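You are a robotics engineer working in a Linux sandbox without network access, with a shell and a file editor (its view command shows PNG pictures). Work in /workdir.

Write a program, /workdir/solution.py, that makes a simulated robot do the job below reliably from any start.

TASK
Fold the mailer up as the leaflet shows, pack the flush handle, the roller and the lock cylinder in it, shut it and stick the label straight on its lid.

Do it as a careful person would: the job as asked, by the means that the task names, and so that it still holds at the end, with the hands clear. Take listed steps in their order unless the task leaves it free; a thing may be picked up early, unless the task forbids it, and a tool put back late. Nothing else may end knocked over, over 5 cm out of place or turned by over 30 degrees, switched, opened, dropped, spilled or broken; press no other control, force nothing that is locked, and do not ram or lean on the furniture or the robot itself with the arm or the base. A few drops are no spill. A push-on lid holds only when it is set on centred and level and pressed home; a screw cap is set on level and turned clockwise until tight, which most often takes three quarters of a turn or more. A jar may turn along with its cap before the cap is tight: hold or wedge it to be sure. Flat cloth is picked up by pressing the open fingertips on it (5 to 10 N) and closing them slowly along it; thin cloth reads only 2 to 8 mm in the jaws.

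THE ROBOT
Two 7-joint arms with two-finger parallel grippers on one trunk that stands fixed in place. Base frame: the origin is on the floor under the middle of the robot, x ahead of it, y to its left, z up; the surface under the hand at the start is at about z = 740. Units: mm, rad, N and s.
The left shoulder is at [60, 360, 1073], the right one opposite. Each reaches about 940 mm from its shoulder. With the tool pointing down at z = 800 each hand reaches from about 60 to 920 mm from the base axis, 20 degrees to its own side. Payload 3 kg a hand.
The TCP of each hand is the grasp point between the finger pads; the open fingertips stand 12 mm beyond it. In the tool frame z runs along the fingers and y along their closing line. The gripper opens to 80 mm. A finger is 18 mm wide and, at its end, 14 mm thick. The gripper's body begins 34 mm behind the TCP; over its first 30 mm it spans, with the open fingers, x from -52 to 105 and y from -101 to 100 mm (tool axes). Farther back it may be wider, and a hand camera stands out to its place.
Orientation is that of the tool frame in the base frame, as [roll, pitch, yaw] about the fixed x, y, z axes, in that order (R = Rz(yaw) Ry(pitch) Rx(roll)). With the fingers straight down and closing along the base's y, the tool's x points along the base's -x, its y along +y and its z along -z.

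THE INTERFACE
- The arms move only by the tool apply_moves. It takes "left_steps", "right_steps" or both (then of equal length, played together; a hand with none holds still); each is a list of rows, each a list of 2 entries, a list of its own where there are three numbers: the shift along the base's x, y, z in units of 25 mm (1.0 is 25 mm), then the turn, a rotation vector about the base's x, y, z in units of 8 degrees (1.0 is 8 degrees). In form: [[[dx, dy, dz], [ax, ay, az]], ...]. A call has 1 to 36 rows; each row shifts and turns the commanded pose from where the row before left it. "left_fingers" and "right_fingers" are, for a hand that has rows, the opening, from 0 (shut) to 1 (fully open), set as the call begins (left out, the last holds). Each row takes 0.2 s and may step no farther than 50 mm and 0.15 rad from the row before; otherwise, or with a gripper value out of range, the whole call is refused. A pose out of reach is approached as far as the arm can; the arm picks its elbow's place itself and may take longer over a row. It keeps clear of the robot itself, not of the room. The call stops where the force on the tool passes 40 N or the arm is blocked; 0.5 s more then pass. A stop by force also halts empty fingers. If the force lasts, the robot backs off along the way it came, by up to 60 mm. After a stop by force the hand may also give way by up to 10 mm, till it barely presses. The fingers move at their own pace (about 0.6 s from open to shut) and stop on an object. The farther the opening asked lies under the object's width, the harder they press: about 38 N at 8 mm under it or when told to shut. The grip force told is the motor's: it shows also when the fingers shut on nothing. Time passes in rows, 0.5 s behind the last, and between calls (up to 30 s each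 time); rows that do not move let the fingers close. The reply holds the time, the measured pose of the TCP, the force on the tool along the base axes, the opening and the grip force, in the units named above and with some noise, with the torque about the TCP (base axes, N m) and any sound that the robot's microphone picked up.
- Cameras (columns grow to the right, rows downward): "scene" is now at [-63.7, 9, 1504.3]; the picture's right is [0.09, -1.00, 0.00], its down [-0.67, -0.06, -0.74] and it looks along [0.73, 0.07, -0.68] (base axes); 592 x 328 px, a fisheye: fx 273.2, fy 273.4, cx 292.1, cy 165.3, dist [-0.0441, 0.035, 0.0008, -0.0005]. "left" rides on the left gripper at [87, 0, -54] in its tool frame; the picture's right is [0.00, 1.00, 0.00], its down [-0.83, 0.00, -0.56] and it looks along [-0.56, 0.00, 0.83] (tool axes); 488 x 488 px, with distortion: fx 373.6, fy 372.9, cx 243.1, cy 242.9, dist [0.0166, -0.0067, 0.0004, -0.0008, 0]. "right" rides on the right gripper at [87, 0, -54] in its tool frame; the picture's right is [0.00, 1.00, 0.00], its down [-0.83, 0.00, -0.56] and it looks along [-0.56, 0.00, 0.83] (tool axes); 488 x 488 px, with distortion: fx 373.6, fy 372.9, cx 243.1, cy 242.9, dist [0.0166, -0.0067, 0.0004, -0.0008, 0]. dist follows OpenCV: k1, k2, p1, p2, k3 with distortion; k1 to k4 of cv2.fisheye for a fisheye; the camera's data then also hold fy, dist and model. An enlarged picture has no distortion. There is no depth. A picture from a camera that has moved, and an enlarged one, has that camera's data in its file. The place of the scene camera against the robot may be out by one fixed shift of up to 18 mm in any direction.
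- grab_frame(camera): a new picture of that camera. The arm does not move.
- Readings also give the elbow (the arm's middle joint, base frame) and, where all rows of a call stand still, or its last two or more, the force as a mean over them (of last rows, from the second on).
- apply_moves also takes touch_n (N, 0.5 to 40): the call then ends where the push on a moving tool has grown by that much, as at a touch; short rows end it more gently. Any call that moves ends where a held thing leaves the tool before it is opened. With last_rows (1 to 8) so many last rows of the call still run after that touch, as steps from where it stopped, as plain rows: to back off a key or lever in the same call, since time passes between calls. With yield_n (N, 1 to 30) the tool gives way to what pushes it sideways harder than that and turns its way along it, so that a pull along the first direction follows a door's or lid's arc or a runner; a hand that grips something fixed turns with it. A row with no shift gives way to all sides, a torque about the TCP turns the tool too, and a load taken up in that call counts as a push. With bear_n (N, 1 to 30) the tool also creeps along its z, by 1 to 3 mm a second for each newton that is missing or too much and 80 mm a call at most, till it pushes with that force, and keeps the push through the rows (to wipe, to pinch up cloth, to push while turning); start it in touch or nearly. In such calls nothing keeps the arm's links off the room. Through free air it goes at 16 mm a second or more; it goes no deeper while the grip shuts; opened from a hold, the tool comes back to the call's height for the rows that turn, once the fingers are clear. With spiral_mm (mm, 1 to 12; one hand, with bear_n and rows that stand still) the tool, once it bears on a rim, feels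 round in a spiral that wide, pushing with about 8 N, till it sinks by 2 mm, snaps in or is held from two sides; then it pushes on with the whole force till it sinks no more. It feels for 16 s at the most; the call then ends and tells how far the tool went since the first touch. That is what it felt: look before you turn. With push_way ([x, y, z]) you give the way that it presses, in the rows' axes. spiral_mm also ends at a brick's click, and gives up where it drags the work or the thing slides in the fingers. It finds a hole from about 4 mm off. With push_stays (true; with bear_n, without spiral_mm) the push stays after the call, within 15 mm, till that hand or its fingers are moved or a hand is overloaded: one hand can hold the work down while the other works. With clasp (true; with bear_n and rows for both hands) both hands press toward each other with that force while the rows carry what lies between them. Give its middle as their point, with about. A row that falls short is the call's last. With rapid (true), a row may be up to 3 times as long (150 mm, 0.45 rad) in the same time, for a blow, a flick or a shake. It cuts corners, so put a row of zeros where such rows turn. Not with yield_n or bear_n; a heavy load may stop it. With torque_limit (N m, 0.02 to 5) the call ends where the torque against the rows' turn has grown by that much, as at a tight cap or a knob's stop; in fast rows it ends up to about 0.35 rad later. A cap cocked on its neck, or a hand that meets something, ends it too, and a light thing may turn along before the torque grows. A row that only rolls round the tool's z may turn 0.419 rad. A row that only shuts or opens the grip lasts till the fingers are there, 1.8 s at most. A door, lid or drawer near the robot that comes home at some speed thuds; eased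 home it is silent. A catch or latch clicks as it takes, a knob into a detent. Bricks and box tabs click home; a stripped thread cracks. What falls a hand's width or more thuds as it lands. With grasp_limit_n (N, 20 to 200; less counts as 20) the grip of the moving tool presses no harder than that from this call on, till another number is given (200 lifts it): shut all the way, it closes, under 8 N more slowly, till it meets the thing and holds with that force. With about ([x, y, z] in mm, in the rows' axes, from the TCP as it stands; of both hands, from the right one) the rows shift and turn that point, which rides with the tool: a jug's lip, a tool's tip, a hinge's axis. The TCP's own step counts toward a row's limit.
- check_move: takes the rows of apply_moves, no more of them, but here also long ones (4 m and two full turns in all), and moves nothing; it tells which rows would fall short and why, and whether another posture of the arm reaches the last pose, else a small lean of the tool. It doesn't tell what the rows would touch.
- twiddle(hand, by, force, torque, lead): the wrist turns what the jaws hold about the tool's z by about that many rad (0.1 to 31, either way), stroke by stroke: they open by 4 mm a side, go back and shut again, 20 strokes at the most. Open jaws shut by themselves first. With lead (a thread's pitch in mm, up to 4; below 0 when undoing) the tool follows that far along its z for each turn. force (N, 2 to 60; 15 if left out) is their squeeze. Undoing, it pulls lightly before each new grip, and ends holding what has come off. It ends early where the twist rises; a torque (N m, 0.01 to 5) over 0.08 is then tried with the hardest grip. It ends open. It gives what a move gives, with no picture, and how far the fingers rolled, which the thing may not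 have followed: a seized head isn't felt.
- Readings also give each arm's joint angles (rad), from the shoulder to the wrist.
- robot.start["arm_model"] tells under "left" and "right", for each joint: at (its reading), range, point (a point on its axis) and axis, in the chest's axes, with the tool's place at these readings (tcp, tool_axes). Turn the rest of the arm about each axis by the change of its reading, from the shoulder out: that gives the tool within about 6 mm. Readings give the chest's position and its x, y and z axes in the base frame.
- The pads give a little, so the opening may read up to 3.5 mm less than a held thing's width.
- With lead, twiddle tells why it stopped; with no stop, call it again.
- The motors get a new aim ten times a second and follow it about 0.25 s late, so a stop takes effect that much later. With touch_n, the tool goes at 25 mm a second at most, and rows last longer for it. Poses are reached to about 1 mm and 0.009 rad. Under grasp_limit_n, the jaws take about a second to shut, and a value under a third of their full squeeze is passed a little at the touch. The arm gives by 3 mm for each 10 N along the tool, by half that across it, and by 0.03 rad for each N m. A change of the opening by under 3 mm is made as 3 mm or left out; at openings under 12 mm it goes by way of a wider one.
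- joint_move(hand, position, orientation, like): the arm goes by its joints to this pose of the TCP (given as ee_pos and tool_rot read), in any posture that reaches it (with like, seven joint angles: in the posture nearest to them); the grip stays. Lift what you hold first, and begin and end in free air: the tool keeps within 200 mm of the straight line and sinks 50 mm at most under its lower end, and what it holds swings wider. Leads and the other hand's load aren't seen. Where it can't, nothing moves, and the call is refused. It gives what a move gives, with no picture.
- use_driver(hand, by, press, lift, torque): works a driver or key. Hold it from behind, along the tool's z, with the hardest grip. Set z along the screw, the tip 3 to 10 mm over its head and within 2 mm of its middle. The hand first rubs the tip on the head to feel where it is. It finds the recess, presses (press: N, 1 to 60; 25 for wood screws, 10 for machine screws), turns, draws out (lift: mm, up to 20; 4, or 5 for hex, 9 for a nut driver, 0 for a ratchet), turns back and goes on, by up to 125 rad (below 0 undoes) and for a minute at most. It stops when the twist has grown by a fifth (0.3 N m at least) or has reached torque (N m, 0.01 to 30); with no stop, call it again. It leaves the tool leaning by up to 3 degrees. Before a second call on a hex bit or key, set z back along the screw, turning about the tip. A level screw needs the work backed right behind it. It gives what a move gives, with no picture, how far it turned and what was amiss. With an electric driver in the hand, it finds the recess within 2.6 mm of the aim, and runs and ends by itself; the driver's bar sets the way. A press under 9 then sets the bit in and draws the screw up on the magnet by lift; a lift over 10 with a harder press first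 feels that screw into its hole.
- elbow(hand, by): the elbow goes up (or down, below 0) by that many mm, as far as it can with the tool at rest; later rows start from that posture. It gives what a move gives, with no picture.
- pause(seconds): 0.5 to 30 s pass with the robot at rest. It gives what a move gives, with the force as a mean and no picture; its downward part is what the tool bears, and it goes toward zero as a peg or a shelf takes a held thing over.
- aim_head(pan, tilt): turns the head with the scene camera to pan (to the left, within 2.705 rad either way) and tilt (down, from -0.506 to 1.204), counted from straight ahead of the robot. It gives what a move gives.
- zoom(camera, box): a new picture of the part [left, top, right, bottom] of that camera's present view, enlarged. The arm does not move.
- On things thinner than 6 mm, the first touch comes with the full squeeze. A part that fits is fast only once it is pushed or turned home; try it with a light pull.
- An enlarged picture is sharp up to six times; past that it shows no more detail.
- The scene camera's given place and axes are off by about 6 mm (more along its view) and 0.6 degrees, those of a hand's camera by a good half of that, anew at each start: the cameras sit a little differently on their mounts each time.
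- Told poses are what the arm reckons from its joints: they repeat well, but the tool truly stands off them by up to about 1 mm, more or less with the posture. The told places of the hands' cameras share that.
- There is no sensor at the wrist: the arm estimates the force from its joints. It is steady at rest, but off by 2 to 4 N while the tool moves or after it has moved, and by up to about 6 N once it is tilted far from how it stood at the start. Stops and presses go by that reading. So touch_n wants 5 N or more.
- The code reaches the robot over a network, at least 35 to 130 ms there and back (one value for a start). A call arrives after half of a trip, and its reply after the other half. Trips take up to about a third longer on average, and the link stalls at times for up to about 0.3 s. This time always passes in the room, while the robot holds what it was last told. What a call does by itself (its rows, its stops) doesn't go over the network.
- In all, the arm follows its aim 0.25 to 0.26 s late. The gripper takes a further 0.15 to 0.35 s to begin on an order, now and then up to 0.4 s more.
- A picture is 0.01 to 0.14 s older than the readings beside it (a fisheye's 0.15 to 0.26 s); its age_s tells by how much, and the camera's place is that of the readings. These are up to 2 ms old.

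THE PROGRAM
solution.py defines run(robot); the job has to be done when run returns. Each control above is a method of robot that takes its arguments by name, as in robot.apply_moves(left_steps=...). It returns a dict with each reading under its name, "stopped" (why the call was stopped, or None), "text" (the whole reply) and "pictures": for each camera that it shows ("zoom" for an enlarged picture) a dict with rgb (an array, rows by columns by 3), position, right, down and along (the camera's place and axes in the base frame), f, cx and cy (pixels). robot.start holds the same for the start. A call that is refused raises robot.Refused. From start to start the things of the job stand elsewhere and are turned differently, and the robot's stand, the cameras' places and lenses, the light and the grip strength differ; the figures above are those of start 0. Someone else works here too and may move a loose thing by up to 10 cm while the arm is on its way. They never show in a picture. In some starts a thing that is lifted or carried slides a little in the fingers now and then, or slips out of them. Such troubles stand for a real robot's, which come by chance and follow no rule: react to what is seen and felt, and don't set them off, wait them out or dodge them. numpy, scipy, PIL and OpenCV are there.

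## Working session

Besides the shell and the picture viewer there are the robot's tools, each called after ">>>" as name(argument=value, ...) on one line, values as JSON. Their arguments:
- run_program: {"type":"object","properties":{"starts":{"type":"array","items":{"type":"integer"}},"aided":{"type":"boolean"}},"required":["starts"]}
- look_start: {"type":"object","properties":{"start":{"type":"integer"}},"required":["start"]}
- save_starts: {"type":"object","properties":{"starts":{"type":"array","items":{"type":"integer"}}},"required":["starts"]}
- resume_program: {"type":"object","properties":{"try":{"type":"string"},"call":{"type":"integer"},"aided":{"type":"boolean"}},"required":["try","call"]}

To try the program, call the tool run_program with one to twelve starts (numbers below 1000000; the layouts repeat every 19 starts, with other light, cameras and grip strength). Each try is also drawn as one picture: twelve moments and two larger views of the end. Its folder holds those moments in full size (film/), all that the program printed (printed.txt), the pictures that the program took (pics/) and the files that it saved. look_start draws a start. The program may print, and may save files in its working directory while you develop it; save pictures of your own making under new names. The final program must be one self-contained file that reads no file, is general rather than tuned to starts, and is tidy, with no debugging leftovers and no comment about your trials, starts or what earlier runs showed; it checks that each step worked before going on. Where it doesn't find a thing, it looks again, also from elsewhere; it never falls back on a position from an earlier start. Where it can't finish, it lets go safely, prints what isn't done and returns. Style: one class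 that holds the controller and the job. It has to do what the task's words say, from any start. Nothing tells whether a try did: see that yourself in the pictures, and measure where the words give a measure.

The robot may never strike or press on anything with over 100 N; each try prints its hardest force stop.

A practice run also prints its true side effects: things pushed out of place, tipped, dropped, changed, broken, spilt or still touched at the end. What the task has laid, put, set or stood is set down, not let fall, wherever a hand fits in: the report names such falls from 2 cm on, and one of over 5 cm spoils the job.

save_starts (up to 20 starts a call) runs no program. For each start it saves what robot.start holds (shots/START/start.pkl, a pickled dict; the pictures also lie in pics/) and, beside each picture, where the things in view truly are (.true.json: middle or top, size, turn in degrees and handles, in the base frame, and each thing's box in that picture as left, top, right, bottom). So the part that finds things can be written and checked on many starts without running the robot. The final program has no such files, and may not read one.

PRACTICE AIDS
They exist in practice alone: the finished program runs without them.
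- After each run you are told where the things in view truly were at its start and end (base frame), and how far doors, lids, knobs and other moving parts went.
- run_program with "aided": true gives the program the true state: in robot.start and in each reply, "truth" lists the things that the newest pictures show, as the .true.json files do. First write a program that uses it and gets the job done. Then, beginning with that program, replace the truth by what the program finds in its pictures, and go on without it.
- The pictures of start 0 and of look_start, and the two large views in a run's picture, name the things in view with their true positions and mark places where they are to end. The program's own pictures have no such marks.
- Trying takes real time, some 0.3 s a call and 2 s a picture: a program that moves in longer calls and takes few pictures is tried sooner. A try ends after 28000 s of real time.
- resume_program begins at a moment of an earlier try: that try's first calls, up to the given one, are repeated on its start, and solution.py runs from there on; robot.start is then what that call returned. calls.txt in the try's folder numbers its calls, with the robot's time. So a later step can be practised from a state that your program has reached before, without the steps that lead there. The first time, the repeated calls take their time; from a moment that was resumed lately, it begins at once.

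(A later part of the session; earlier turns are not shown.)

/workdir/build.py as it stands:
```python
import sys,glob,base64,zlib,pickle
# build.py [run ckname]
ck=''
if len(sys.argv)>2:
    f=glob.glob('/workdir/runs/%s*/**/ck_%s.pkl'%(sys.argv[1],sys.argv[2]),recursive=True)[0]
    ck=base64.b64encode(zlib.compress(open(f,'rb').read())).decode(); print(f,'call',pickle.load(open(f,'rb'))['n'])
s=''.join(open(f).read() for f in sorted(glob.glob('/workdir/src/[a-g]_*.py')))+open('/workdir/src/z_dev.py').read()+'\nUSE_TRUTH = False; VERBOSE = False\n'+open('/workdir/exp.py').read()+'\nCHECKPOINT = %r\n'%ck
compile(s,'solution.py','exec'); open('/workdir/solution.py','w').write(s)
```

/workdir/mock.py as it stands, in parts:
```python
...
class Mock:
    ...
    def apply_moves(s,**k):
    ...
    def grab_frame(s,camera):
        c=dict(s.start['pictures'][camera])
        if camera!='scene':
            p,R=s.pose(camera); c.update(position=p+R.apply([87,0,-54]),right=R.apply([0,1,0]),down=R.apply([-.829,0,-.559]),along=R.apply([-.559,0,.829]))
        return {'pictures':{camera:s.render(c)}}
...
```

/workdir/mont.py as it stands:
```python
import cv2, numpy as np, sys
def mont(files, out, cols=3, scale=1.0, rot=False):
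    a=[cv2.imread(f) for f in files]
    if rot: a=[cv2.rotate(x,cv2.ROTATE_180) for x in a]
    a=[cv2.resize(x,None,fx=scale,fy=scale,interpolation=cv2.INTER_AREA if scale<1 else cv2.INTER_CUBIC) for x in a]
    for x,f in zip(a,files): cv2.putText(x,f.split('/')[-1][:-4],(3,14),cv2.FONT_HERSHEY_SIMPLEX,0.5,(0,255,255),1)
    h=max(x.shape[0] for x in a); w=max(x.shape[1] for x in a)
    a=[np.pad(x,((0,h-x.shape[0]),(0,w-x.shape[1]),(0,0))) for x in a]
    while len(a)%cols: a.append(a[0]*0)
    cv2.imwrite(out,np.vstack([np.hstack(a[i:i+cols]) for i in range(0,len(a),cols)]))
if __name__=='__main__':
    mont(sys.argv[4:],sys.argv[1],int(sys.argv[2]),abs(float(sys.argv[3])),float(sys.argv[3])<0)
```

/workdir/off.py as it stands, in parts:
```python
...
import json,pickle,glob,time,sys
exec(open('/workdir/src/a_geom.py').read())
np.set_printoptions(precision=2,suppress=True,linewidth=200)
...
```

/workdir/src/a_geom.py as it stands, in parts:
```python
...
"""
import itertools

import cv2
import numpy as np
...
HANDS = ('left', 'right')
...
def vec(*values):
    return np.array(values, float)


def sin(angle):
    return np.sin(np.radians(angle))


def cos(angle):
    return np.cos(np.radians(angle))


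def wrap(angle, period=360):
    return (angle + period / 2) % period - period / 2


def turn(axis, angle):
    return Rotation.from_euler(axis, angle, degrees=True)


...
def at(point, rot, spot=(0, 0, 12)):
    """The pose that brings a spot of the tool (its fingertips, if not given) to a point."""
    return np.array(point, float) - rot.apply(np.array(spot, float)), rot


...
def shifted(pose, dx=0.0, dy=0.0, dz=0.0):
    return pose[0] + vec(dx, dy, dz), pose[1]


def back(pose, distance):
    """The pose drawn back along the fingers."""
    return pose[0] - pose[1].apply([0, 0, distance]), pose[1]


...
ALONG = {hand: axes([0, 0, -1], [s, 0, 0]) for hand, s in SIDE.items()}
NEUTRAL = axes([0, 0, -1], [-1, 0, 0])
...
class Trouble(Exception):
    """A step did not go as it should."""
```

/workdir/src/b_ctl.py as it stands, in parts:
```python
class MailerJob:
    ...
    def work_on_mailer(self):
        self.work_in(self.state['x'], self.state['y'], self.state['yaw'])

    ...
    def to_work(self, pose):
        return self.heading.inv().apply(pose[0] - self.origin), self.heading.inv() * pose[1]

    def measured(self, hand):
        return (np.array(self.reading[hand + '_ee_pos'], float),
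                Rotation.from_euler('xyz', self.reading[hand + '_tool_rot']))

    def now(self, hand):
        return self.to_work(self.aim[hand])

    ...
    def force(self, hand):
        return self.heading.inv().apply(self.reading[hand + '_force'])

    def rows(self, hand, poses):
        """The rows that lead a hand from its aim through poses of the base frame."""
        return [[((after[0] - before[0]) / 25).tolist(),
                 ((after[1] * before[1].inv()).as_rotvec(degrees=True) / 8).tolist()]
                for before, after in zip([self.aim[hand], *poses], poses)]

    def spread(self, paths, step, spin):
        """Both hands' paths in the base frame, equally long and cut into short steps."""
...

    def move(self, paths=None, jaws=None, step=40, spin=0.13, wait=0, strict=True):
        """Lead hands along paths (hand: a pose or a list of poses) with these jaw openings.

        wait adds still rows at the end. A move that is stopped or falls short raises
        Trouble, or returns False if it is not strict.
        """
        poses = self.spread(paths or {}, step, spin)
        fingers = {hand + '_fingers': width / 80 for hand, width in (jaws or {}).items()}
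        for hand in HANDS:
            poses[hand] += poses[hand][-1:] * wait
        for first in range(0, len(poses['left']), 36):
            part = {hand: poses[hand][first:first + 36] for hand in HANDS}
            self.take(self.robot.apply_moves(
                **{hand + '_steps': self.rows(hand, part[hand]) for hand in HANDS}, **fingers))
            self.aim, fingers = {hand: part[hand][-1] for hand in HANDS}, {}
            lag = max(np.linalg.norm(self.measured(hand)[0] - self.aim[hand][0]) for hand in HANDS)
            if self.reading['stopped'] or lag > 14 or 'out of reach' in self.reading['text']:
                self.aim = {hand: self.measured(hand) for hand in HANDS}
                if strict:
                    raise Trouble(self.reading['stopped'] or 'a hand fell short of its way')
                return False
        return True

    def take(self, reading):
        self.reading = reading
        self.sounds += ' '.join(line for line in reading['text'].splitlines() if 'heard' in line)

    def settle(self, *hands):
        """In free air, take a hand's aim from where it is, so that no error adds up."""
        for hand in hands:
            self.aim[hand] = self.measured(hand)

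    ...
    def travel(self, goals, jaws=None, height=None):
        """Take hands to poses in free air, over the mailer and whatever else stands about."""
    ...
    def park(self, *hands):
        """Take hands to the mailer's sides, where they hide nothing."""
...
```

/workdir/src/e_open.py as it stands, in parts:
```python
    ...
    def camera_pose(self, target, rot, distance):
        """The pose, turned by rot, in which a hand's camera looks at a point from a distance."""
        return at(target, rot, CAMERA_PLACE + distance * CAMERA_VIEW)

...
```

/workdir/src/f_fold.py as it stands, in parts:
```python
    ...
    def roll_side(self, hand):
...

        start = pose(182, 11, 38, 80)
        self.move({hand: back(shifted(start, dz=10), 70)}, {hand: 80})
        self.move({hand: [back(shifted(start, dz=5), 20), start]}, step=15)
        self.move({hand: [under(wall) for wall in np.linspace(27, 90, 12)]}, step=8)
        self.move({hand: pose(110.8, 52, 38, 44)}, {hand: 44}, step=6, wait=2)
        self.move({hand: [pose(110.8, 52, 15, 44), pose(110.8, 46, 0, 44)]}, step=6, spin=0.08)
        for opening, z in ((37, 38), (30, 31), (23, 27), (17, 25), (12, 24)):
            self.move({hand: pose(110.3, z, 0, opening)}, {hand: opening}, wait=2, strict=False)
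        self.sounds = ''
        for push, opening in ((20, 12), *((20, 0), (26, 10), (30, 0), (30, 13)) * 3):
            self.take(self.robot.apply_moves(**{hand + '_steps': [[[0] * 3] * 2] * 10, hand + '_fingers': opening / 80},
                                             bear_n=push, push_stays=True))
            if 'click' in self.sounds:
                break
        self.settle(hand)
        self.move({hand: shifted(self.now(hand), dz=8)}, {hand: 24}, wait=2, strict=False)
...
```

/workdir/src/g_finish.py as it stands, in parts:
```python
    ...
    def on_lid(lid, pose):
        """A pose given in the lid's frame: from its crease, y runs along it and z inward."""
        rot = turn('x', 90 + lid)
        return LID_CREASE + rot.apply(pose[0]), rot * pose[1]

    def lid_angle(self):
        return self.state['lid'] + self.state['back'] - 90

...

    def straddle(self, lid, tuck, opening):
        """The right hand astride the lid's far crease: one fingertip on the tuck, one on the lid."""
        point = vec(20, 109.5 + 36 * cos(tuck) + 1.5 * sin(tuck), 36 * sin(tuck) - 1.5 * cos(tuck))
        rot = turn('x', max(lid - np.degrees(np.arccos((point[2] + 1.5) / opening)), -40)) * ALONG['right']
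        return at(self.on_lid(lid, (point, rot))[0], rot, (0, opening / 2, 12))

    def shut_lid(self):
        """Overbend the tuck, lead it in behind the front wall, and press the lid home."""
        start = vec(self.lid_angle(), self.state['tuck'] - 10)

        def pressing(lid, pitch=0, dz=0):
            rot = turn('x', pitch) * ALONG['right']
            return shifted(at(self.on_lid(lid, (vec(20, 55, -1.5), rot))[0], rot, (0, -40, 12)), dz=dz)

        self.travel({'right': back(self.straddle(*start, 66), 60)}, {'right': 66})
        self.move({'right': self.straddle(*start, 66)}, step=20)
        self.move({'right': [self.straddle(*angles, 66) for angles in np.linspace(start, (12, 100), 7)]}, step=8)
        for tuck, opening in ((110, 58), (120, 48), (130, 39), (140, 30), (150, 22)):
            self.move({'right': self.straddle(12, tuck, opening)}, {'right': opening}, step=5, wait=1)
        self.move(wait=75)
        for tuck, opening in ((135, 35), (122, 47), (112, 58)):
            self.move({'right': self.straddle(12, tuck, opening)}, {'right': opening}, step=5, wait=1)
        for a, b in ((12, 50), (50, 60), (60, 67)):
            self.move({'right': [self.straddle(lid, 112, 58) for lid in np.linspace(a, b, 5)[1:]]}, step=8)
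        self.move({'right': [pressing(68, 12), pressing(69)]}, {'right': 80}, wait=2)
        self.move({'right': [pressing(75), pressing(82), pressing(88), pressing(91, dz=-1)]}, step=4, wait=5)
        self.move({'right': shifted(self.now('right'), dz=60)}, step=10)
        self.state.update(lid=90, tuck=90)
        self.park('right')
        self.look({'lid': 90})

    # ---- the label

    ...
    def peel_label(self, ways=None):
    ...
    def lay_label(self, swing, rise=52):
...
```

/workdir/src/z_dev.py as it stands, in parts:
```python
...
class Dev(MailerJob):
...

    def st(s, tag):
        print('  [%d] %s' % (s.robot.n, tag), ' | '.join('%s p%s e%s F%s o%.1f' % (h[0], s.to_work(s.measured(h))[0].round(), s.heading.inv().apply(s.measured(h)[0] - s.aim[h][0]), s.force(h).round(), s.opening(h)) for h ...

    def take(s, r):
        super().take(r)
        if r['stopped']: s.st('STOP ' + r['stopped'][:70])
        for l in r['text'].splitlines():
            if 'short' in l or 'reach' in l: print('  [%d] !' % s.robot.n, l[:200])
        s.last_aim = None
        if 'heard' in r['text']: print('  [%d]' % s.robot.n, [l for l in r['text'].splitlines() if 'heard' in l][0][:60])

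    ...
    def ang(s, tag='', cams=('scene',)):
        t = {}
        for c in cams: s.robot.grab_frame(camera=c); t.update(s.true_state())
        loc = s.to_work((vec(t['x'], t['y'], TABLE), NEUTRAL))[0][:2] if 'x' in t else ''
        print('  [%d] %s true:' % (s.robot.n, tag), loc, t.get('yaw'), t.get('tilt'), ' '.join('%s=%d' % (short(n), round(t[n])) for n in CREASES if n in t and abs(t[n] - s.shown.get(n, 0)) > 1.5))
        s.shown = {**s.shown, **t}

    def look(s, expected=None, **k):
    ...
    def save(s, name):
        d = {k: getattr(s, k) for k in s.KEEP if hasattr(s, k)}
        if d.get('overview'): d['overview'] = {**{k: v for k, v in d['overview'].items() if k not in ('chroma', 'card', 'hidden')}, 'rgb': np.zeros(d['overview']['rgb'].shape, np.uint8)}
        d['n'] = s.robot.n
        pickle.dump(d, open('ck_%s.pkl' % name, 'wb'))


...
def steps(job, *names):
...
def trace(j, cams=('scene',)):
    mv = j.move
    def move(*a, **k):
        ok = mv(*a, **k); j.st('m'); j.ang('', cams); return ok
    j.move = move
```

>>> resume_program(try="081_start8", call=305, aided=true)

```text
start 8: the program ran to its end; ended at 906 s after 116 calls; force stops 0; side effects: sp box lid is still touched; sp box flap is still touched; picture: runs/083_start8/film.png
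truly, at the start (base frame, mm): mailer middle [393.0, -132.0, 741.0], turned -101.0 degrees; flush handle middle [630.0, 128.0, 748.0], turned -118.0 degrees; mailer inside top [397.0, -133.0, 743.0], turned -101.0 degrees; roller middle [360.0, 135.0, 748.0], turned 61.0 degrees; lock cylinder middle [544.0, 58.0, 747.0], turned -77.0 degrees; label middle [609.0, -498.0, 815.0], turned -80.0 degrees; mailer right lid wing middle [538.0, -282.0, 741.0], turned to 0.0 degrees (shut 90.0, open 0.0); mailer right back ear middle [451.0, -276.0, 741.0], turned to 0.0 degrees (shut 90.0, open 0.0); mailer left lid wing middle [585.0, -50.0, 741.0], turned to 0.0 degrees (shut 90.0, open 0.0); label feeder middle [646.0, -491.0, 777.0], turned -80.0 degrees; mailer right wall top middle [360.0, -300.0, 741.0], turned to 0.0 degrees (shut 90.0, open 0.0); mailer right outer wall middle [366.0, -267.0, 741.0], turned to 0.0 degrees (shut 90.0, open 0.0); mailer right inner wall middle [353.0, -331.0, 741.0], turned to 0.0 degrees (shut 90.0, open 0.0); mailer lid middle [560.0, -166.0, 741.0], turned to -0.0 degrees (shut 90.0, open 0.0); mailer left back ear middle [502.0, -22.0, 741.0], turned to 0.0 degrees (shut 90.0, open 0.0); mailer back wall middle [478.0, -149.0, 741.0], turned to -0.0 degrees (shut 90.0, open 0.0)
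truly, at the end (base frame, mm): mailer middle [400.0, -51.0, 741.0], turned -90.0 degrees; flush handle middle [411.0, -17.0, 751.0], turned 90.0 degrees; mailer inside top [404.0, -51.0, 743.0], turned -90.0 degrees; roller middle [408.0, -114.0, 751.0], turned 1.0 degrees; lock cylinder middle [371.0, -32.0, 750.0], turned -91.0 degrees; label middle [609.0, -498.0, 815.0], turned -80.0 degrees; mailer tuck flap middle [417.0, -51.0, 892.0], turned to 118.4 degrees (shut 90.0, open 0.0); mailer lid middle [446.0, -51.0, 855.0], turned to 8.5 degrees (shut 90.0, open 0.0); mailer right lid wing middle [425.0, -149.0, 852.0], turned to 87.6 degrees (shut 90.0, open 0.0); mailer back wall middle [456.0, -51.0, 771.0], turned to 91.0 degrees (shut 90.0, open 0.0); mailer right wall top middle [400.0, -156.0, 801.0], turned to 85.3 degrees (shut 90.0, open 0.0); mailer left lid wing middle [425.0, 46.0, 852.0], turned to 89.8 degrees (shut 90.0, open 0.0); mailer right inner wall middle [400.0, -152.0, 772.0], turned to 94.0 degrees (shut 90.0, open 0.0); mailer front wall middle [344.0, -51.0, 771.0], turned to 90.3 degrees (shut 90.0, open 0.0); mailer right outer wall middle [400.0, -159.0, 771.0], turned to 89.5 degrees (shut 90.0, open 0.0); mailer left wall top middle [401.0, 54.0, 801.0], turned to 87.0 degrees (shut 90.0, open 0.0)
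truly, parts that move: mailer right lid wing turns from 90 (shut) to 0 (open) degrees: 0 at the start, 0 to 148.9 on the way, 87.6 at the end; mailer right back ear turns from 90 (shut) to 0 (open) degrees: 0 at the start, 0 to 0 on the way, 0 at the end; mailer left lid wing turns from 90 (shut) to 0 (open) degrees: 0 at the start, -1.2 to 151.3 on the way, 89.8 at the end; mailer right wall top turns from 90 (shut) to 0 (open) degrees: 0 at the start, 0 to 86 on the way, 85.3 at the end; mailer right outer wall turns from 90 (shut) to 0 (open) degrees: 0 at the start, 0 to 89.6 on the way, 89.5 at the end; mailer right inner wall turns from 90 (shut) to 0 (open) degrees: 0 at the start, 0 to 94 on the way, 94 at the end; mailer lid turns from 90 (shut) to 0 (open) degrees: -0 at the start, -91.3 to 9.4 on the way, 8.5 at the end; mailer left back ear turns from 90 (shut) to 0 (open) degrees: 0 at the start, 0 to 0 on the way, 0 at the end
fold_flaps @305 t=661
  [315] look moved[0.4 0.7 0.3] err[-0.6 -0.7 -0.1]  lid=-55(+0) tuck=67(+2) Louter=90(+1) Ltop=88(+2)
  [323] look moved[ 0.6  0.7 -0.9] err[-0.4 -1.5  0.7]  Lwing=90(+1)
  [327] look moved[0. 0. 1.] err[-0.5 -0.9 -0.3]  
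  [338] look moved[-0.5  1.9  0.3] err[-0.1 -0.6 -0.1]  
pack_items @341 t=766
  [342] look moved[0.1 0.6 0.1] err[-0.4 -1.1  0.1]  Rwing=88(+2)
  [360] look moved[ 0.4  1.1 -0.1] err[-0.4 -1.4  0.1]  
  [364] locate roller [311.1 157.9  83.7] changed 7 err [ 3.1 -0.1] 1
  [378] look moved[ 1. -1.  1.] err[-0.4 -1.1 -0.3]  
end @394 t=855
  [395] look moved[0.4 1.1 0.3] err[-0.1 -0.9 -0.3]  
    flush handle [-35.    9.9  11. ] -179.66145204225734 0
    roller [62.  10.5 11. ] 90.33854795774266 0
    lock cylinder [-19.8 -29.   10. ] -0.6614520422573378 8
raise_lid @396 t=855
  [397] look moved[0.1 0.9 0.3] err[-0.3 -0.9 -0.3]  
  [411] look moved[-1.7  0.9  0.3] err[-0.7 -1.1 -0.1]  
end @411 t=893
shut_lid @411 t=893
  [412] m l p[-400.   77.  230.] e[-0.   0.2 -0.1] F[ 1. -0.  1.] o23.7 | r p[ 20. 133. 232.] e[-0.3  0.6 -0.1] F[-1. -0.  1.] o65.7
  [413]  true: [-1.1  0.7] -90.0 0 lid=-14 tuck=56
  [414] m l p[-400.   77.  230.] e[-0.   0.3 -0.2] F[ 1. -0.  1.] o23.7 | r p[ 21.  94. 186.] e[0.5 0.2 0.1] F[-0.  1. -0.] o65.7
  [415]  true: [-1.1  0.7] -90.0 0 
  [416] m l p[-400.   77.  230.] e[-0.1  0.2 -0.1] F[ 1. -0.  1.] o23.7 | r p[ 20.  33. 145.] e[ 0.5 -0.   1.2] F[-3.  0.  2.] o66.3
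  [417]  true: [-1.1  0.7] -90.0 0 lid=9 tuck=99
  [418] m l p[-400.   77.  230.] e[-0.   0.3 -0.1] F[ 1. -0.  1.] o23.7 | r p[ 20.  33. 141.] e[0.5 1.  1. ] F[-1.  2.  3.] o57.3
  [419]  true: [-1.1  0.7] -90.0 0 tuck=111
  [420] STOP stopped in row 2 (right hand): the held thing left the tool; the comma l p[-400.   77.  230.] e[-0.   0.3 -0.1] F[0. 0. 1.] o23.7 | r p[ 20.  33. 143.] e[0.2 0.3 2.9] F[-2. -1.  3.] o48.3
TROUBLE stopped in row 2 (right hand): the held thing left the tool; the commanded pose is now the measured one shut_lid:1439 < script:1641
  [420] end l p[-400.   77.  230.] e[-0.   0.3 -0.1] F[0. 0. 1.] o23.7 | r p[ 20.  33. 143.] e[0.2 0.1 2.1] F[-2. -1.  3.] o48.3
  q [[-0.26, -0.24, 0.3, 2.62, 0.1, 0.75, -0.04], [0.25, 0.36, 0.31, 2.11, 0.21, 1.21, -1.13]]
  [421] end true: [-1.1 -1.3] -90.0 0 tuck=118
```

```bash
cd /workdir && python3 - <<'EOF'
s=open('src/b_ctl.py').read()
a=s.index("    def move(self"); b=s.index("    def take(self")
s=s[:a]+'''    def move(self, paths=None, jaws=None, step=40, spin=0.13, wait=0, strict=True, loose=False):
        """Lead hands along paths (hand: a pose or a list of poses) with these jaw openings.

        wait adds still rows at the end. A move that is stopped or falls short raises
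        Trouble, or returns False if it is not strict. In a loose move, card is meant to
        slide in the fingers, and that does not end it.
        """
        poses = self.spread(paths or {}, step, spin)
        fingers = {hand + '_fingers': width / 80 for hand, width in (jaws or {}).items()}
        for hand in HANDS:
            poses[hand] += poses[hand][-1:] * wait
        while poses['left']:
            part = {hand: poses[hand][:36] for hand in HANDS}
            self.take(self.robot.apply_moves(
                **{hand + '_steps': self.rows(hand, part[hand]) for hand in HANDS}, **fingers))
            self.aim, done = {hand: part[hand][-1] for hand in HANDS}, 36
            slip = re.search(r'row (\\d+).*left the tool', self.reading['stopped'] or '')
            lag = max(np.linalg.norm(self.measured(hand)[0] - self.aim[hand][0]) for hand in HANDS)
            if slip and loose:
                self.settle(*HANDS)
                done = int(slip[1]) - 1
            elif self.reading['stopped'] or lag > 14 or 'out of reach' in self.reading['text']:
                self.settle(*HANDS)
                if strict:
                    raise Trouble(self.reading['stopped'] or 'a hand fell short of its way')
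                return False
            poses, fingers = {hand: poses[hand][done:] for hand in HANDS}, {}
        return True

'''+s[b:]
s=s.replace('"""In free air, take a hand\'s aim from where it is, so that no error adds up."""','"""Take a hand\'s aim from where it is, after a stop or so that no error adds up."""')
open('src/b_ctl.py','w').write(s)
s=open('src/a_geom.py').read().replace("import itertools\n","import itertools\nimport re\n"); open('src/a_geom.py','w').write(s)
s=open('src/g_finish.py').read()
s=s.replace("{'right': opening}, step=5, wait=1)","{'right': opening}, step=5, wait=1, loose=True)").replace("self.move(wait=75)","self.move(wait=75, loose=True)")
s=s.replace("np.linspace(a, b, 5)[1:]]}, step=8)","np.linspace(a, b, 5)[1:]]}, step=8, loose=True)")
open('src/g_finish.py','w').write(s)
s=open('src/f_fold.py').read()
s=s.replace("{hand: opening}, wait=2, strict=False)","{hand: opening}, wait=2, strict=False, loose=True)")
open('src/f_fold.py','w').write(s)
EOF
grep -h "left the tool" runs/08*/printed.txt | cut -c1-120 | head -5
cat > exp.py <<'EOF'
USE_TRUTH = True
def script(j):
    mv = j.move
    trace(j)
    steps(j, 'shut_lid')
    j.move = mv
    def lab():
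        j.robot.grab_frame(camera='scene'); j.robot.grab_frame(camera='left'); t = j.robot.fresh.get('label') or j.robot.truth.get('label')
        print('   label', j.to_work((vec(*t['centre']), NEUTRAL))[0], wrap(t['yaw'] - j.heading.as_euler('xyz', degrees=True)[2]), t['tilt'], t['size'], t['foot_top_z'], 'label' in j.robot.fresh)
    j.save('label')
    sw = j.peel_label(((48, 25),)); j.st('peeled'); lab()
    j.work_on_mailer()
    j.travel({'left': j.camera_pose((0, 0, 75), turn('y', -38) * ALONG['left'], 270)})
    j.save('lay')
    def move(*a, **k):
        ok = mv(*a, **k); j.st('m'); lab(); return ok
    j.move = move
    j.lay_label(sw)
EOF
python3 build.py 083 shut_lid
```

```text
  [258] STOP stopped in row 3 (right hand): the held thing left the tool; the comma l p[-120.   17.   36.] e[1.1 0.6 4.3
  [261] STOP stopped in row 6 (right hand): the held thing left the tool; the comma l p[-120.   17.   36.] e[ 0.1 -0.2  
  [420] STOP stopped in row 2 (right hand): the held thing left the tool; the comma l p[-400.   77.  230.] e[-0.   0.3 -
TROUBLE stopped in row 2 (right hand): the held thing left the tool; the commanded pose is now the measured one shut_lid
/workdir/runs/083_start8/ck_shut_lid.pkl call 411
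```

>>> resume_program(try="083_start8", call=411, aided=true)

```text
start 8: the program ran to its end; ended at 992 s after 86 calls; force stops 0; side effects: none; picture: runs/084_start8/film.png
truly, at the start (base frame, mm): mailer middle [393.0, -132.0, 741.0], turned -101.0 degrees; flush handle middle [630.0, 128.0, 748.0], turned -118.0 degrees; mailer inside top [397.0, -133.0, 743.0], turned -101.0 degrees; roller middle [360.0, 135.0, 748.0], turned 61.0 degrees; lock cylinder middle [544.0, 58.0, 747.0], turned -77.0 degrees; label middle [609.0, -498.0, 815.0], turned -80.0 degrees; mailer right lid wing middle [538.0, -282.0, 741.0], turned to 0.0 degrees (shut 90.0, open 0.0); mailer right back ear middle [451.0, -276.0, 741.0], turned to 0.0 degrees (shut 90.0, open 0.0); mailer left lid wing middle [585.0, -50.0, 741.0], turned to 0.0 degrees (shut 90.0, open 0.0); label feeder middle [646.0, -491.0, 777.0], turned -80.0 degrees; mailer right wall top middle [360.0, -300.0, 741.0], turned to 0.0 degrees (shut 90.0, open 0.0); mailer right outer wall middle [366.0, -267.0, 741.0], turned to 0.0 degrees (shut 90.0, open 0.0); mailer right inner wall middle [353.0, -331.0, 741.0], turned to 0.0 degrees (shut 90.0, open 0.0); mailer lid middle [560.0, -166.0, 741.0], turned to -0.0 degrees (shut 90.0, open 0.0); mailer left back ear middle [502.0, -22.0, 741.0], turned to 0.0 degrees (shut 90.0, open 0.0); mailer back wall middle [478.0, -149.0, 741.0], turned to -0.0 degrees (shut 90.0, open 0.0)
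truly, at the end (base frame, mm): mailer middle [355.0, -72.0, 741.0], turned -94.0 degrees; flush handle middle [370.0, -38.0, 751.0], turned 86.0 degrees; roller middle [360.0, -136.0, 751.0], turned -4.0 degrees; lock cylinder middle [329.0, -49.0, 750.0], turned -95.0 degrees; label middle [369.0, -85.0, 836.0], turned -94.0 degrees; mailer left lid wing middle [361.0, 25.0, 819.0], turned to 89.7 degrees (shut 90.0, open 0.0); mailer left wall top middle [363.0, 33.0, 801.0], turned to 86.6 degrees (shut 90.0, open 0.0); mailer left outer wall middle [363.0, 36.0, 771.0], turned to 89.5 degrees (shut 90.0, open 0.0); mailer left inner wall middle [363.0, 29.0, 772.0], turned to 92.7 degrees (shut 90.0, open 0.0); mailer lid middle [368.0, -73.0, 835.0], turned to 50.1 degrees (shut 90.0, open 0.0); mailer tuck flap middle [306.0, -68.0, 853.0], turned to 77.6 degrees (shut 90.0, open 0.0); mailer back wall middle [411.0, -76.0, 771.0], turned to 90.9 degrees (shut 90.0, open 0.0); mailer front wall middle [300.0, -68.0, 771.0], turned to 90.9 degrees (shut 90.0, open 0.0); label feeder middle [646.0, -491.0, 777.0], turned -80.0 degrees; mailer right lid wing middle [347.0, -169.0, 819.0], turned to 87.9 degrees (shut 90.0, open 0.0); mailer right wall top middle [348.0, -177.0, 801.0], turned to 84.9 degrees (shut 90.0, open 0.0)
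truly, parts that move: mailer right lid wing turns from 90 (shut) to 0 (open) degrees: 0 at the start, 0 to 88.8 on the way, 87.9 at the end; mailer right back ear turns from 90 (shut) to 0 (open) degrees: 0 at the start, 0 to 0 on the way, 0 at the end; mailer left lid wing turns from 90 (shut) to 0 (open) degrees: 0 at the start, -1.2 to 151.3 on the way, 89.7 at the end; mailer right wall top turns from 90 (shut) to 0 (open) degrees: 0 at the start, 0 to 86 on the way, 84.9 at the end; mailer right outer wall turns from 90 (shut) to 0 (open) degrees: 0 at the start, 0 to 89.6 on the way, 89.6 at the end; mailer right inner wall turns from 90 (shut) to 0 (open) degrees: 0 at the start, 0 to 94.3 on the way, 94.3 at the end; mailer lid turns from 90 (shut) to 0 (open) degrees: -0 at the start, -91.3 to 85.5 on the way, 50.1 at the end; mailer left back ear turns from 90 (shut) to 0 (open) degrees: 0 at the start, 0 to 0 on the way, 0 at the end
k moved[-19.3   2.1   0.1] err[ 0.1 -1.6 -0.1]  
end @454 t=947
  [460] peeled l p[-852.   -0.  230.] e[ 0.1  0.2 -0.3] F[2. 1. 1.] o23.7 | r p[  4.  -7. 230.] e[-1.3 -0.2 -1.5] F[ 1. -0. -2.] o0.3
   label [  2.2  21.3 193. ] 0.34939439000777384 53 [76.0, 90.0, 0.0] [897.0, 969.0] True
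  [464] m l p[-156.   -0.  170.] e[-0.3 -0.3  0.1] F[ 1. -0. -0.] o23.7 | r p[ 15.  -7. 178.] e[-0.4 -1.2 -0.9] F[-0.  1.  1.] o0.3
   label [ 13.  20. 139.] 0.0 57 [76.0, 90.0, 0.0] [842.0, 917.0] True
  [467] m l p[-156.   -0.  170.] e[-0.3 -0.2  0.2] F[ 0. -1. -0.] o23.7 | r p[ 14. -19. 144.] e[-1.  -1.  -0.4] F[1. 1. 2.] o0.3
   label [ 12.  12. 108.] 0.0 49 [76.0, 90.0, 0.0] [814.0, 882.0] True
  [470] m l p[-156.   -0.  170.] e[-0.2 -0.2  0.1] F[ 0. -1. -0.] o23.7 | r p[ 15. -23. 130.] e[-0.4 -0.9 -1.1] F[ 1. -1.  1.] o0.3
   label [13. 12. 98.] 0.0 40 [76.0, 90.0, 0.0] [808.0, 868.0] True
  [473] m l p[-156.   -0.  170.] e[-0.3 -0.2  0.2] F[-0. -1. -0.] o23.7 | r p[ 14. -28. 114.] e[-0.6 -0.8 -0.2] F[ 0. -1.  3.] o0.3
   label [13. 10. 89.] 0.0 25 [76.0, 90.0, 0.0] [805.0, 852.0] True
  [476] m l p[-156.   -0.  170.] e[-0.2 -0.2  0.2] F[-0. -1. -0.] o23.7 | r p[ 14. -33.  99.] e[-0.6 -0.4 -0.1] F[-1. -0.  4.] o0.3
   label [12.  8. 80.] 0.0 9 [76.0, 90.0, 0.0] [804.0, 837.0] True
  [479] m l p[-156.   -0.  170.] e[-0.3 -0.2  0.2] F[-0. -1. -0.] o23.7 | r p[ 14. -36.  90.] e[-1.   0.5  3.1] F[ 0.  3. 17.] o0.9
   label [12.  5. 75.] 0.0 3 [76.0, 90.0, 0.0] [803.0, 828.0] True
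  [482] m l p[-156.   -0.  170.] e[-0.3 -0.2  0.2] F[ 0. -1.  0.] o23.7 | r p[ 14. -32.  92.] e[-0.6 -1.6  0.2] F[ 0. -5.  3.] o15.6
   label [12.  5. 74.] 0.0 3 [76.0, 90.0, 0.0] [803.0, 826.0] True
  [485] m l p[-156.   -0.  170.] e[-0.3 -0.2  0.1] F[ 0. -0.  0.] o23.7 | r p[ 15. -45.  92.] e[-0.2 -0.3 -0.2] F[0. 2. 4.] o15.0
   label [14. -6. 74.] -2.0 3 [76.0, 90.0, 0.0] [803.0, 826.0] True
  [488] m l p[-156.    0.  170.] e[-0.3 -0.1  0.1] F[ 0. -0.  0.] o23.7 | r p[ 15. -70.  92.] e[-0.2 -0.3 -0.1] F[0. 3. 4.] o15.0
   label [ 20. -30.  74.] -10.0 3 [76.0, 90.0, 0.0] [803.0, 825.0] True
  [491] m l p[-156.    0.  170.] e[-0.4 -0.1  0.1] F[-0.  0.  0.] o23.7 | r p[ 36. -98. 127.] e[-0.3 -0.5 -1.1] F[ 0. -2. -1.] o15.9
   label [ 23. -24.  94.] -10.0 36 [76.0, 90.0, 0.0] [807.0, 861.0] True
  [494] m l p[-156.   -0.  170.] e[-0.2 -0.5  0.4] F[ 0.  1. -1.] o23.7 | r p[400.  97. 229.] e[-0.3 -0.7 -0.7] F[-2. -1. -0.] o15.9
   label [ 35. -13.  96.] -4.0 39 [76.0, 90.0, 0.0] [808.0, 865.0] True
```

```bash
cd /workdir && head -42 runs/084_start8/printed.txt | sed 's/l p\[-400.*| r/r/' | cut -c1-160; ls runs/084_start8/pics | tr '\n' ' '
```

```text
shut_lid @411 t=893
  [412] m r p[ 20. 132. 232.] e[-0.4  0.3  0.6] F[-0.  1.  0.] o65.7
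  [413]  true: [-1.1  0.7] -90.0 0 lid=-14 tuck=56
  [414] m r p[ 20.  94. 186.] e[0.3 0.2 0.7] F[-1.  0. -1.] o65.7
  [415]  true: [-1.1  0.7] -90.0 0 
  [416] m r p[ 21.  34. 144.] e[0.6 0.8 0.3] F[-1.  0.  2.] o66.3
  [417]  true: [-1.1  0.7] -90.0 0 lid=10 tuck=101
  [418] m r p[ 20.  34. 142.] e[0.5 1.4 1.2] F[-2.  1.  3.] o57.0
  [419]  true: [-1.1  0.7] -90.0 0 tuck=111
  [420] STOP stopped in row 2 (right hand): the held thing left the tool; the comma r p[ 20.  34. 142.] e[0.4 1.3 1.7] F[-3. -0.  3.] o48.0
  [421] m r p[ 20.  33. 142.] e[0.4 0.7 1.2] F[-2.  1.  3.] o48.0
  [422]  true: [-1.1 -0.3] -90.0 0 tuck=119
  [423] STOP stopped in row 2 (right hand): the held thing left the tool; the comma r p[ 20.  33. 143.] e[ 0.5 -0.   2.1] F[-1.  0.  2.] o39.0
  [424] m r p[ 20.  34. 142.] e[-0.2  0.4  0.3] F[ 1. -1.  4.] o38.7
  [425]  true: [-1.1 -2.3] -90.0 0 tuck=132
  [426] m r p[ 20.  34. 143.] e[-0.2  0.2  0. ] F[-0. -1.  2.] o30.3
  [427]  true: [-2.  -6.3] -91.0 0 lid=5 tuck=141
  [428] m r p[ 20.  34. 144.] e[-0.2  0.2 -0.2] F[-1.  0.  0.] o21.3
  [429]  true: [ -1.  -12.3] -90.0 0 lid=1 tuck=153
  [432] m r p[ 20.  34. 144.] e[-0.3  0.1 -0.2] F[-1.  1. -0.] o21.3
  [433]  true: [ -1.  -12.3] -90.0 0 
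  [434] m r p[ 19.  34. 142.] e[-0.7  0.7 -0.2] F[-1.  0.  2.] o33.0
  [435]  true: [ -2.  -13.3] -90.0 0 lid=-1 tuck=140
  [436] m r p[ 20.  33. 141.] e[-0.4  0.1  0.1] F[-2. -0.  2.] o47.7
  [437]  true: [ -2.  -13.3] -90.0 0 tuck=127
  [438] m r p[ 20.  33. 139.] e[-0.1 -0.   0. ] F[-1.  0.  2.] o57.9
  [439]  true: [ -1.  -13.3] -90.0 0 tuck=121
  [440] m r p[ 20. -11. 108.] e[-0.2 -0.4  0.6] F[ 0. -1.  6.] o58.2
  [441]  true: [-1.  -9.3] -90.0 0 lid=41 tuck=123
  [442] m r p[ 20. -18.  96.] e[-0.3 -0.4  0.9] F[-1. -1.  5.] o58.2
  [443]  true: [-2.  -9.3] -90.0 0 lid=52
  [444] m r p[ 19. -22.  88.] e[-0.5 -0.9  1.5] F[ 0. -2.  8.] o58.2
  [445]  true: [-2.  -8.3] -90.0 0 lid=59
  [446] m r p[ 20. -33.  94.] e[-0.5  0.9  0.2] F[-1.  4.  2.] o80.1
  [447]  true: [ -2.  -19.3] -90.0 0 lid=54 tuck=102
  [448] m r p[ 19. -39.  77.] e[-0.8 -0.5  4.6] F[ 0. -3. 14.] o79.5
  [449]  true: [ -2.  -19.3] -90.0 0 lid=83 tuck=73
  [450] m r p[ 20. -39. 131.] e[ 0.2 -0.  -1.2] F[-1. -2. -1.] o80.1
  [451]  true: [ -2.  -19.3] -90.0 0 lid=41 tuck=85
  [452] m r p[400.  79. 229.] e[ 0.6 -0.5 -1.3] F[-1. -1. -1.] o80.1
  [453]  true: [ -2.  -19.3] -90.0 0 
  [454] look moved[-19.3   2.1   0.1] err[ 0.1 -1.6 -0.1]  
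470_zoom.json 470_zoom.png 472_scene.json 472_scene.png 474_scene.json 474_scene.png 476_scene.json 476_scene.png 478_scene.json 478_scene.png 481_scene.json 481_scene.png 484_scene.json 484_scene.png 486_scene.json 486_scene.png 488_scene.json 488_scene.png 492_scene.json 492_scene.png 494_scene.json 494_scene.png 496_scene.json 496_scene.png 498_scene.json 498_scene.png 500_scene.json 500_scene.png 502_scene.json 502_scene.png 504_scene.json 504_scene.png 506_scene.json 506_scene.png 508_scene.json 508_scene.png 510_scene.json 510_scene.png 512_scene.json 512_scene.png 513_zoom.json 513_zoom.png 514_zoom.json 514_zoom.png 520_scene.json 520_scene.png 521_left.json 521_left.png 524_scene.json 524_scene.png 525_left.json 525_left.png 527_scene.json 527_scene.png 528_left.json 528_left.png 530_scene.json 530_scene.png 531_left.json 531_left.png 533_scene.json 533_scene.png 534_left.json 534_left.png 536_scene.json 536_scene.png 537_left.json 537_left.png 539_scene.json 539_scene.png 540_left.json 540_left.png 542_scene.json 542_scene.png 543_left.json 543_left.png 545_scene.json 545_scene.png 546_left.json 546_left.png 548_scene.json 548_scene.png 549_left.json 549_left.png 551_scene.json 551_scene.png 552_left.json 552_left.png 554_scene.json 554_scene.png 555_left.json 555_left.png 
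```

```bash
cd /workdir && cat > crop.py <<'EOF'
import sys,cv2,numpy as np
# crop.py out cols scale x0 y0 x1 y1 files
out,cols,sc=sys.argv[1],int(sys.argv[2]),float(sys.argv[3]); x0,y0,x1,y1=map(int,sys.argv[4:8]); a=[]
for f in sys.argv[8:]:
    x=cv2.resize(cv2.imread(f)[y0:y1,x0:x1],None,fx=sc,fy=sc,interpolation=cv2.INTER_CUBIC); cv2.putText(x,f.split('/')[-1][:-4],(3,14),0,0.5,(0,255,255),1); a.append(x)
while len(a)%cols: a.append(a[0]*0)
cv2.imwrite(out,np.vstack([np.hstack(a[i:i+cols]) for i in range(0,len(a),cols)]))
EOF
cd runs/084_start8/pics && python3 /workdir/crop.py /workdir/v/a.png 3 3.5 215 90 335 200 484_scene.png 496_scene.png 498_scene.png 502_scene.png 504_scene.png 506_scene.png; python3 /workdir/mont.py /workdir/v/b.png 3 0.8 528_left.png 534_left.png 540_left.png 543_left.png 549_left.png 555_left.png
```

```text
(no output)
```

View /workdir/v/a.png

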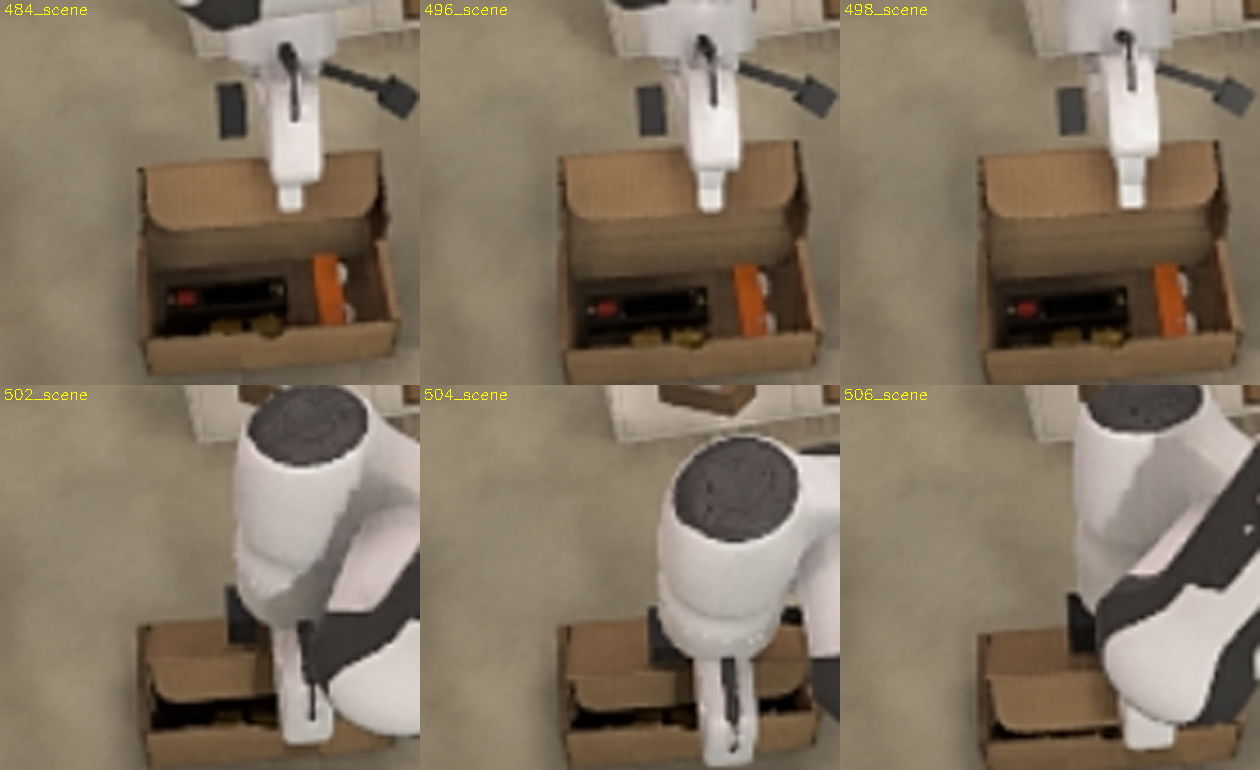

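View /workdir/v/b.png

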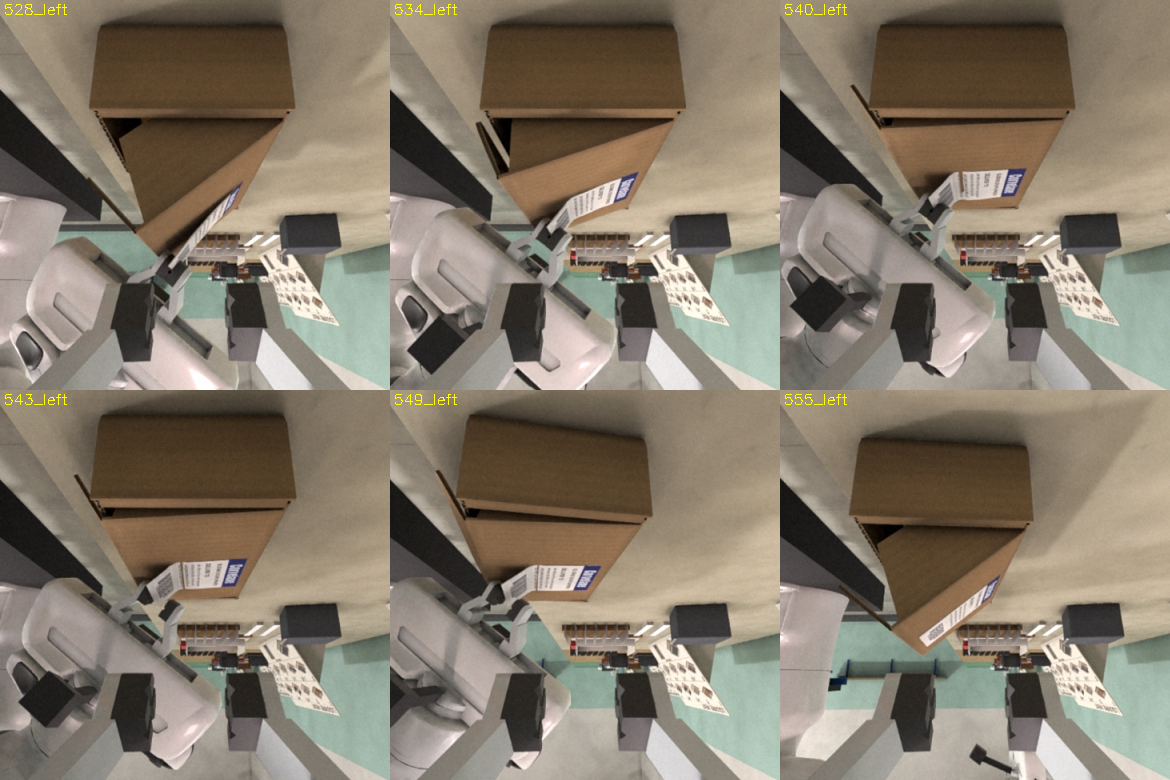

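```bash
cd /workdir && python3 - <<'EOF'
s=open('src/g_finish.py').read()
a=s.index("    def straddle("); b=s.index("    # ---- the label")
s=s[:a]+'''    def straddle(self, lid, tuck, opening, reach=36):
        """The right hand astride the lid's far crease: one fingertip on the tuck, one on the lid."""
        point = vec(20, 109.5 + reach * cos(tuck) + 1.5 * sin(tuck), reach * sin(tuck) - 1.5 * cos(tuck))
        rot = turn('x', max(lid - np.degrees(np.arccos((point[2] + 1.5) / opening)), -40)) * ALONG['right']
        return at(self.on_lid(lid, (point, rot))[0], rot, (0, opening / 2, 12))

    def shut_lid(self):
        """Overbend the tuck, lead it in behind the front wall, and press the lid home."""
        start = vec(self.lid_angle(), self.state['tuck'] - 10)
        lid = max(start[0], -12)

        def squeeze(pose, opening):
            self.move({'right': pose}, {'right': opening}, step=5, wait=1, loose=True)

        def pressing(lid, pitch=0, opening=80):
            rot = turn('x', pitch) * ALONG['right']
            return at(self.on_lid(lid, (vec(20, 60, -1.5), rot))[0], rot, (0, -opening / 2, 12))

        self.travel({'right': back(self.straddle(*start, 66), 60)}, {'right': 66})
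        self.move({'right': self.straddle(*start, 66)}, step=20)
        self.move({'right': [self.straddle(*angles, 66) for angles in np.linspace(start, (lid + 24, 100), 7)]}, step=8)
        for more, tuck, opening in ((24, 110, 58), (22, 120, 48), (19, 130, 39), (16, 140, 30), (13, 150, 22)):
            squeeze(self.straddle(lid + more, tuck, opening), opening)
        self.move(wait=75, loose=True)
        for more, tuck, opening, reach in ((14, 135, 32, 32), (16, 120, 44, 26)):
            squeeze(self.straddle(lid + more, tuck, opening, reach), opening)
        self.look({'lid': lid + 16, 'tuck': 120})
        for a, b in ((lid + 16, 35), (35, 50), (50, 62), (62, 73)):
            self.move({'right': [self.straddle(angle, 120, 44, 26) for angle in np.linspace(a, b, 5)]}, step=8, loose=True)
        for angle, pitch, opening in ((74.5, 13, 51), (76, 9, 58), (78, 5, 66), (80, 0, 80)):
            squeeze(pressing(angle, pitch, opening), opening)
        self.move({'right': [pressing(88), shifted(pressing(91), dz=-1)]}, step=4, wait=5)
        self.move({'right': shifted(self.now('right'), dz=60)}, step=10)
        self.state.update(lid=90, tuck=90)
        self.park('right')
        self.look({'lid': 90})

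'''+s[b:]
open('src/g_finish.py','w').write(s)
s=open('src/z_dev.py').read()
s=s.replace("""        print('  [%d] %s' % (s.robot.n, tag), ' | '.join('%s p%s e%s F%s o%.1f' % (h[0], s.to_work(s.measured(h))[0].round(), s.heading.inv().apply(s.measured(h)[0] - s.aim[h][0]), s.force(h).round(), s.opening(h)) for h in HANDS))""",
"""        print('  [%d] %s' % (s.robot.n, tag), ' | '.join('%s p%s e%s F%s o%.1f' % (h[0], s.to_work(s.measured(h))[0].round(), s.heading.inv().apply(s.measured(h)[0] - s.aim[h][0]), s.force(h).round(), s.opening(h)) for h in HANDS if abs(s.to_work(s.measured(h))[0][0]) < 370), end=end)""").replace("def st(s, tag):","def st(s, tag, end='\\n'):")
s=s.replace("ok = mv(*a, **k); j.st('m'); j.ang('', cams)","ok = mv(*a, **k); j.st('m', ''); j.ang('', cams)")
s=s.replace("if r['stopped']: s.st('STOP ' + r['stopped'][:70])","if r['stopped']: s.st('STOP ' + r['stopped'][11:60])")
open('src/z_dev.py','w').write(s)
EOF
sed -i "s/ok = mv(\*a, \*\*k); j.st('m'); lab()/ok = mv(*a, **k); j.st('m', ''); lab()/" exp.py
python3 build.py 083 shut_lid
```

```text
/workdir/runs/083_start8/ck_shut_lid.pkl call 411
```

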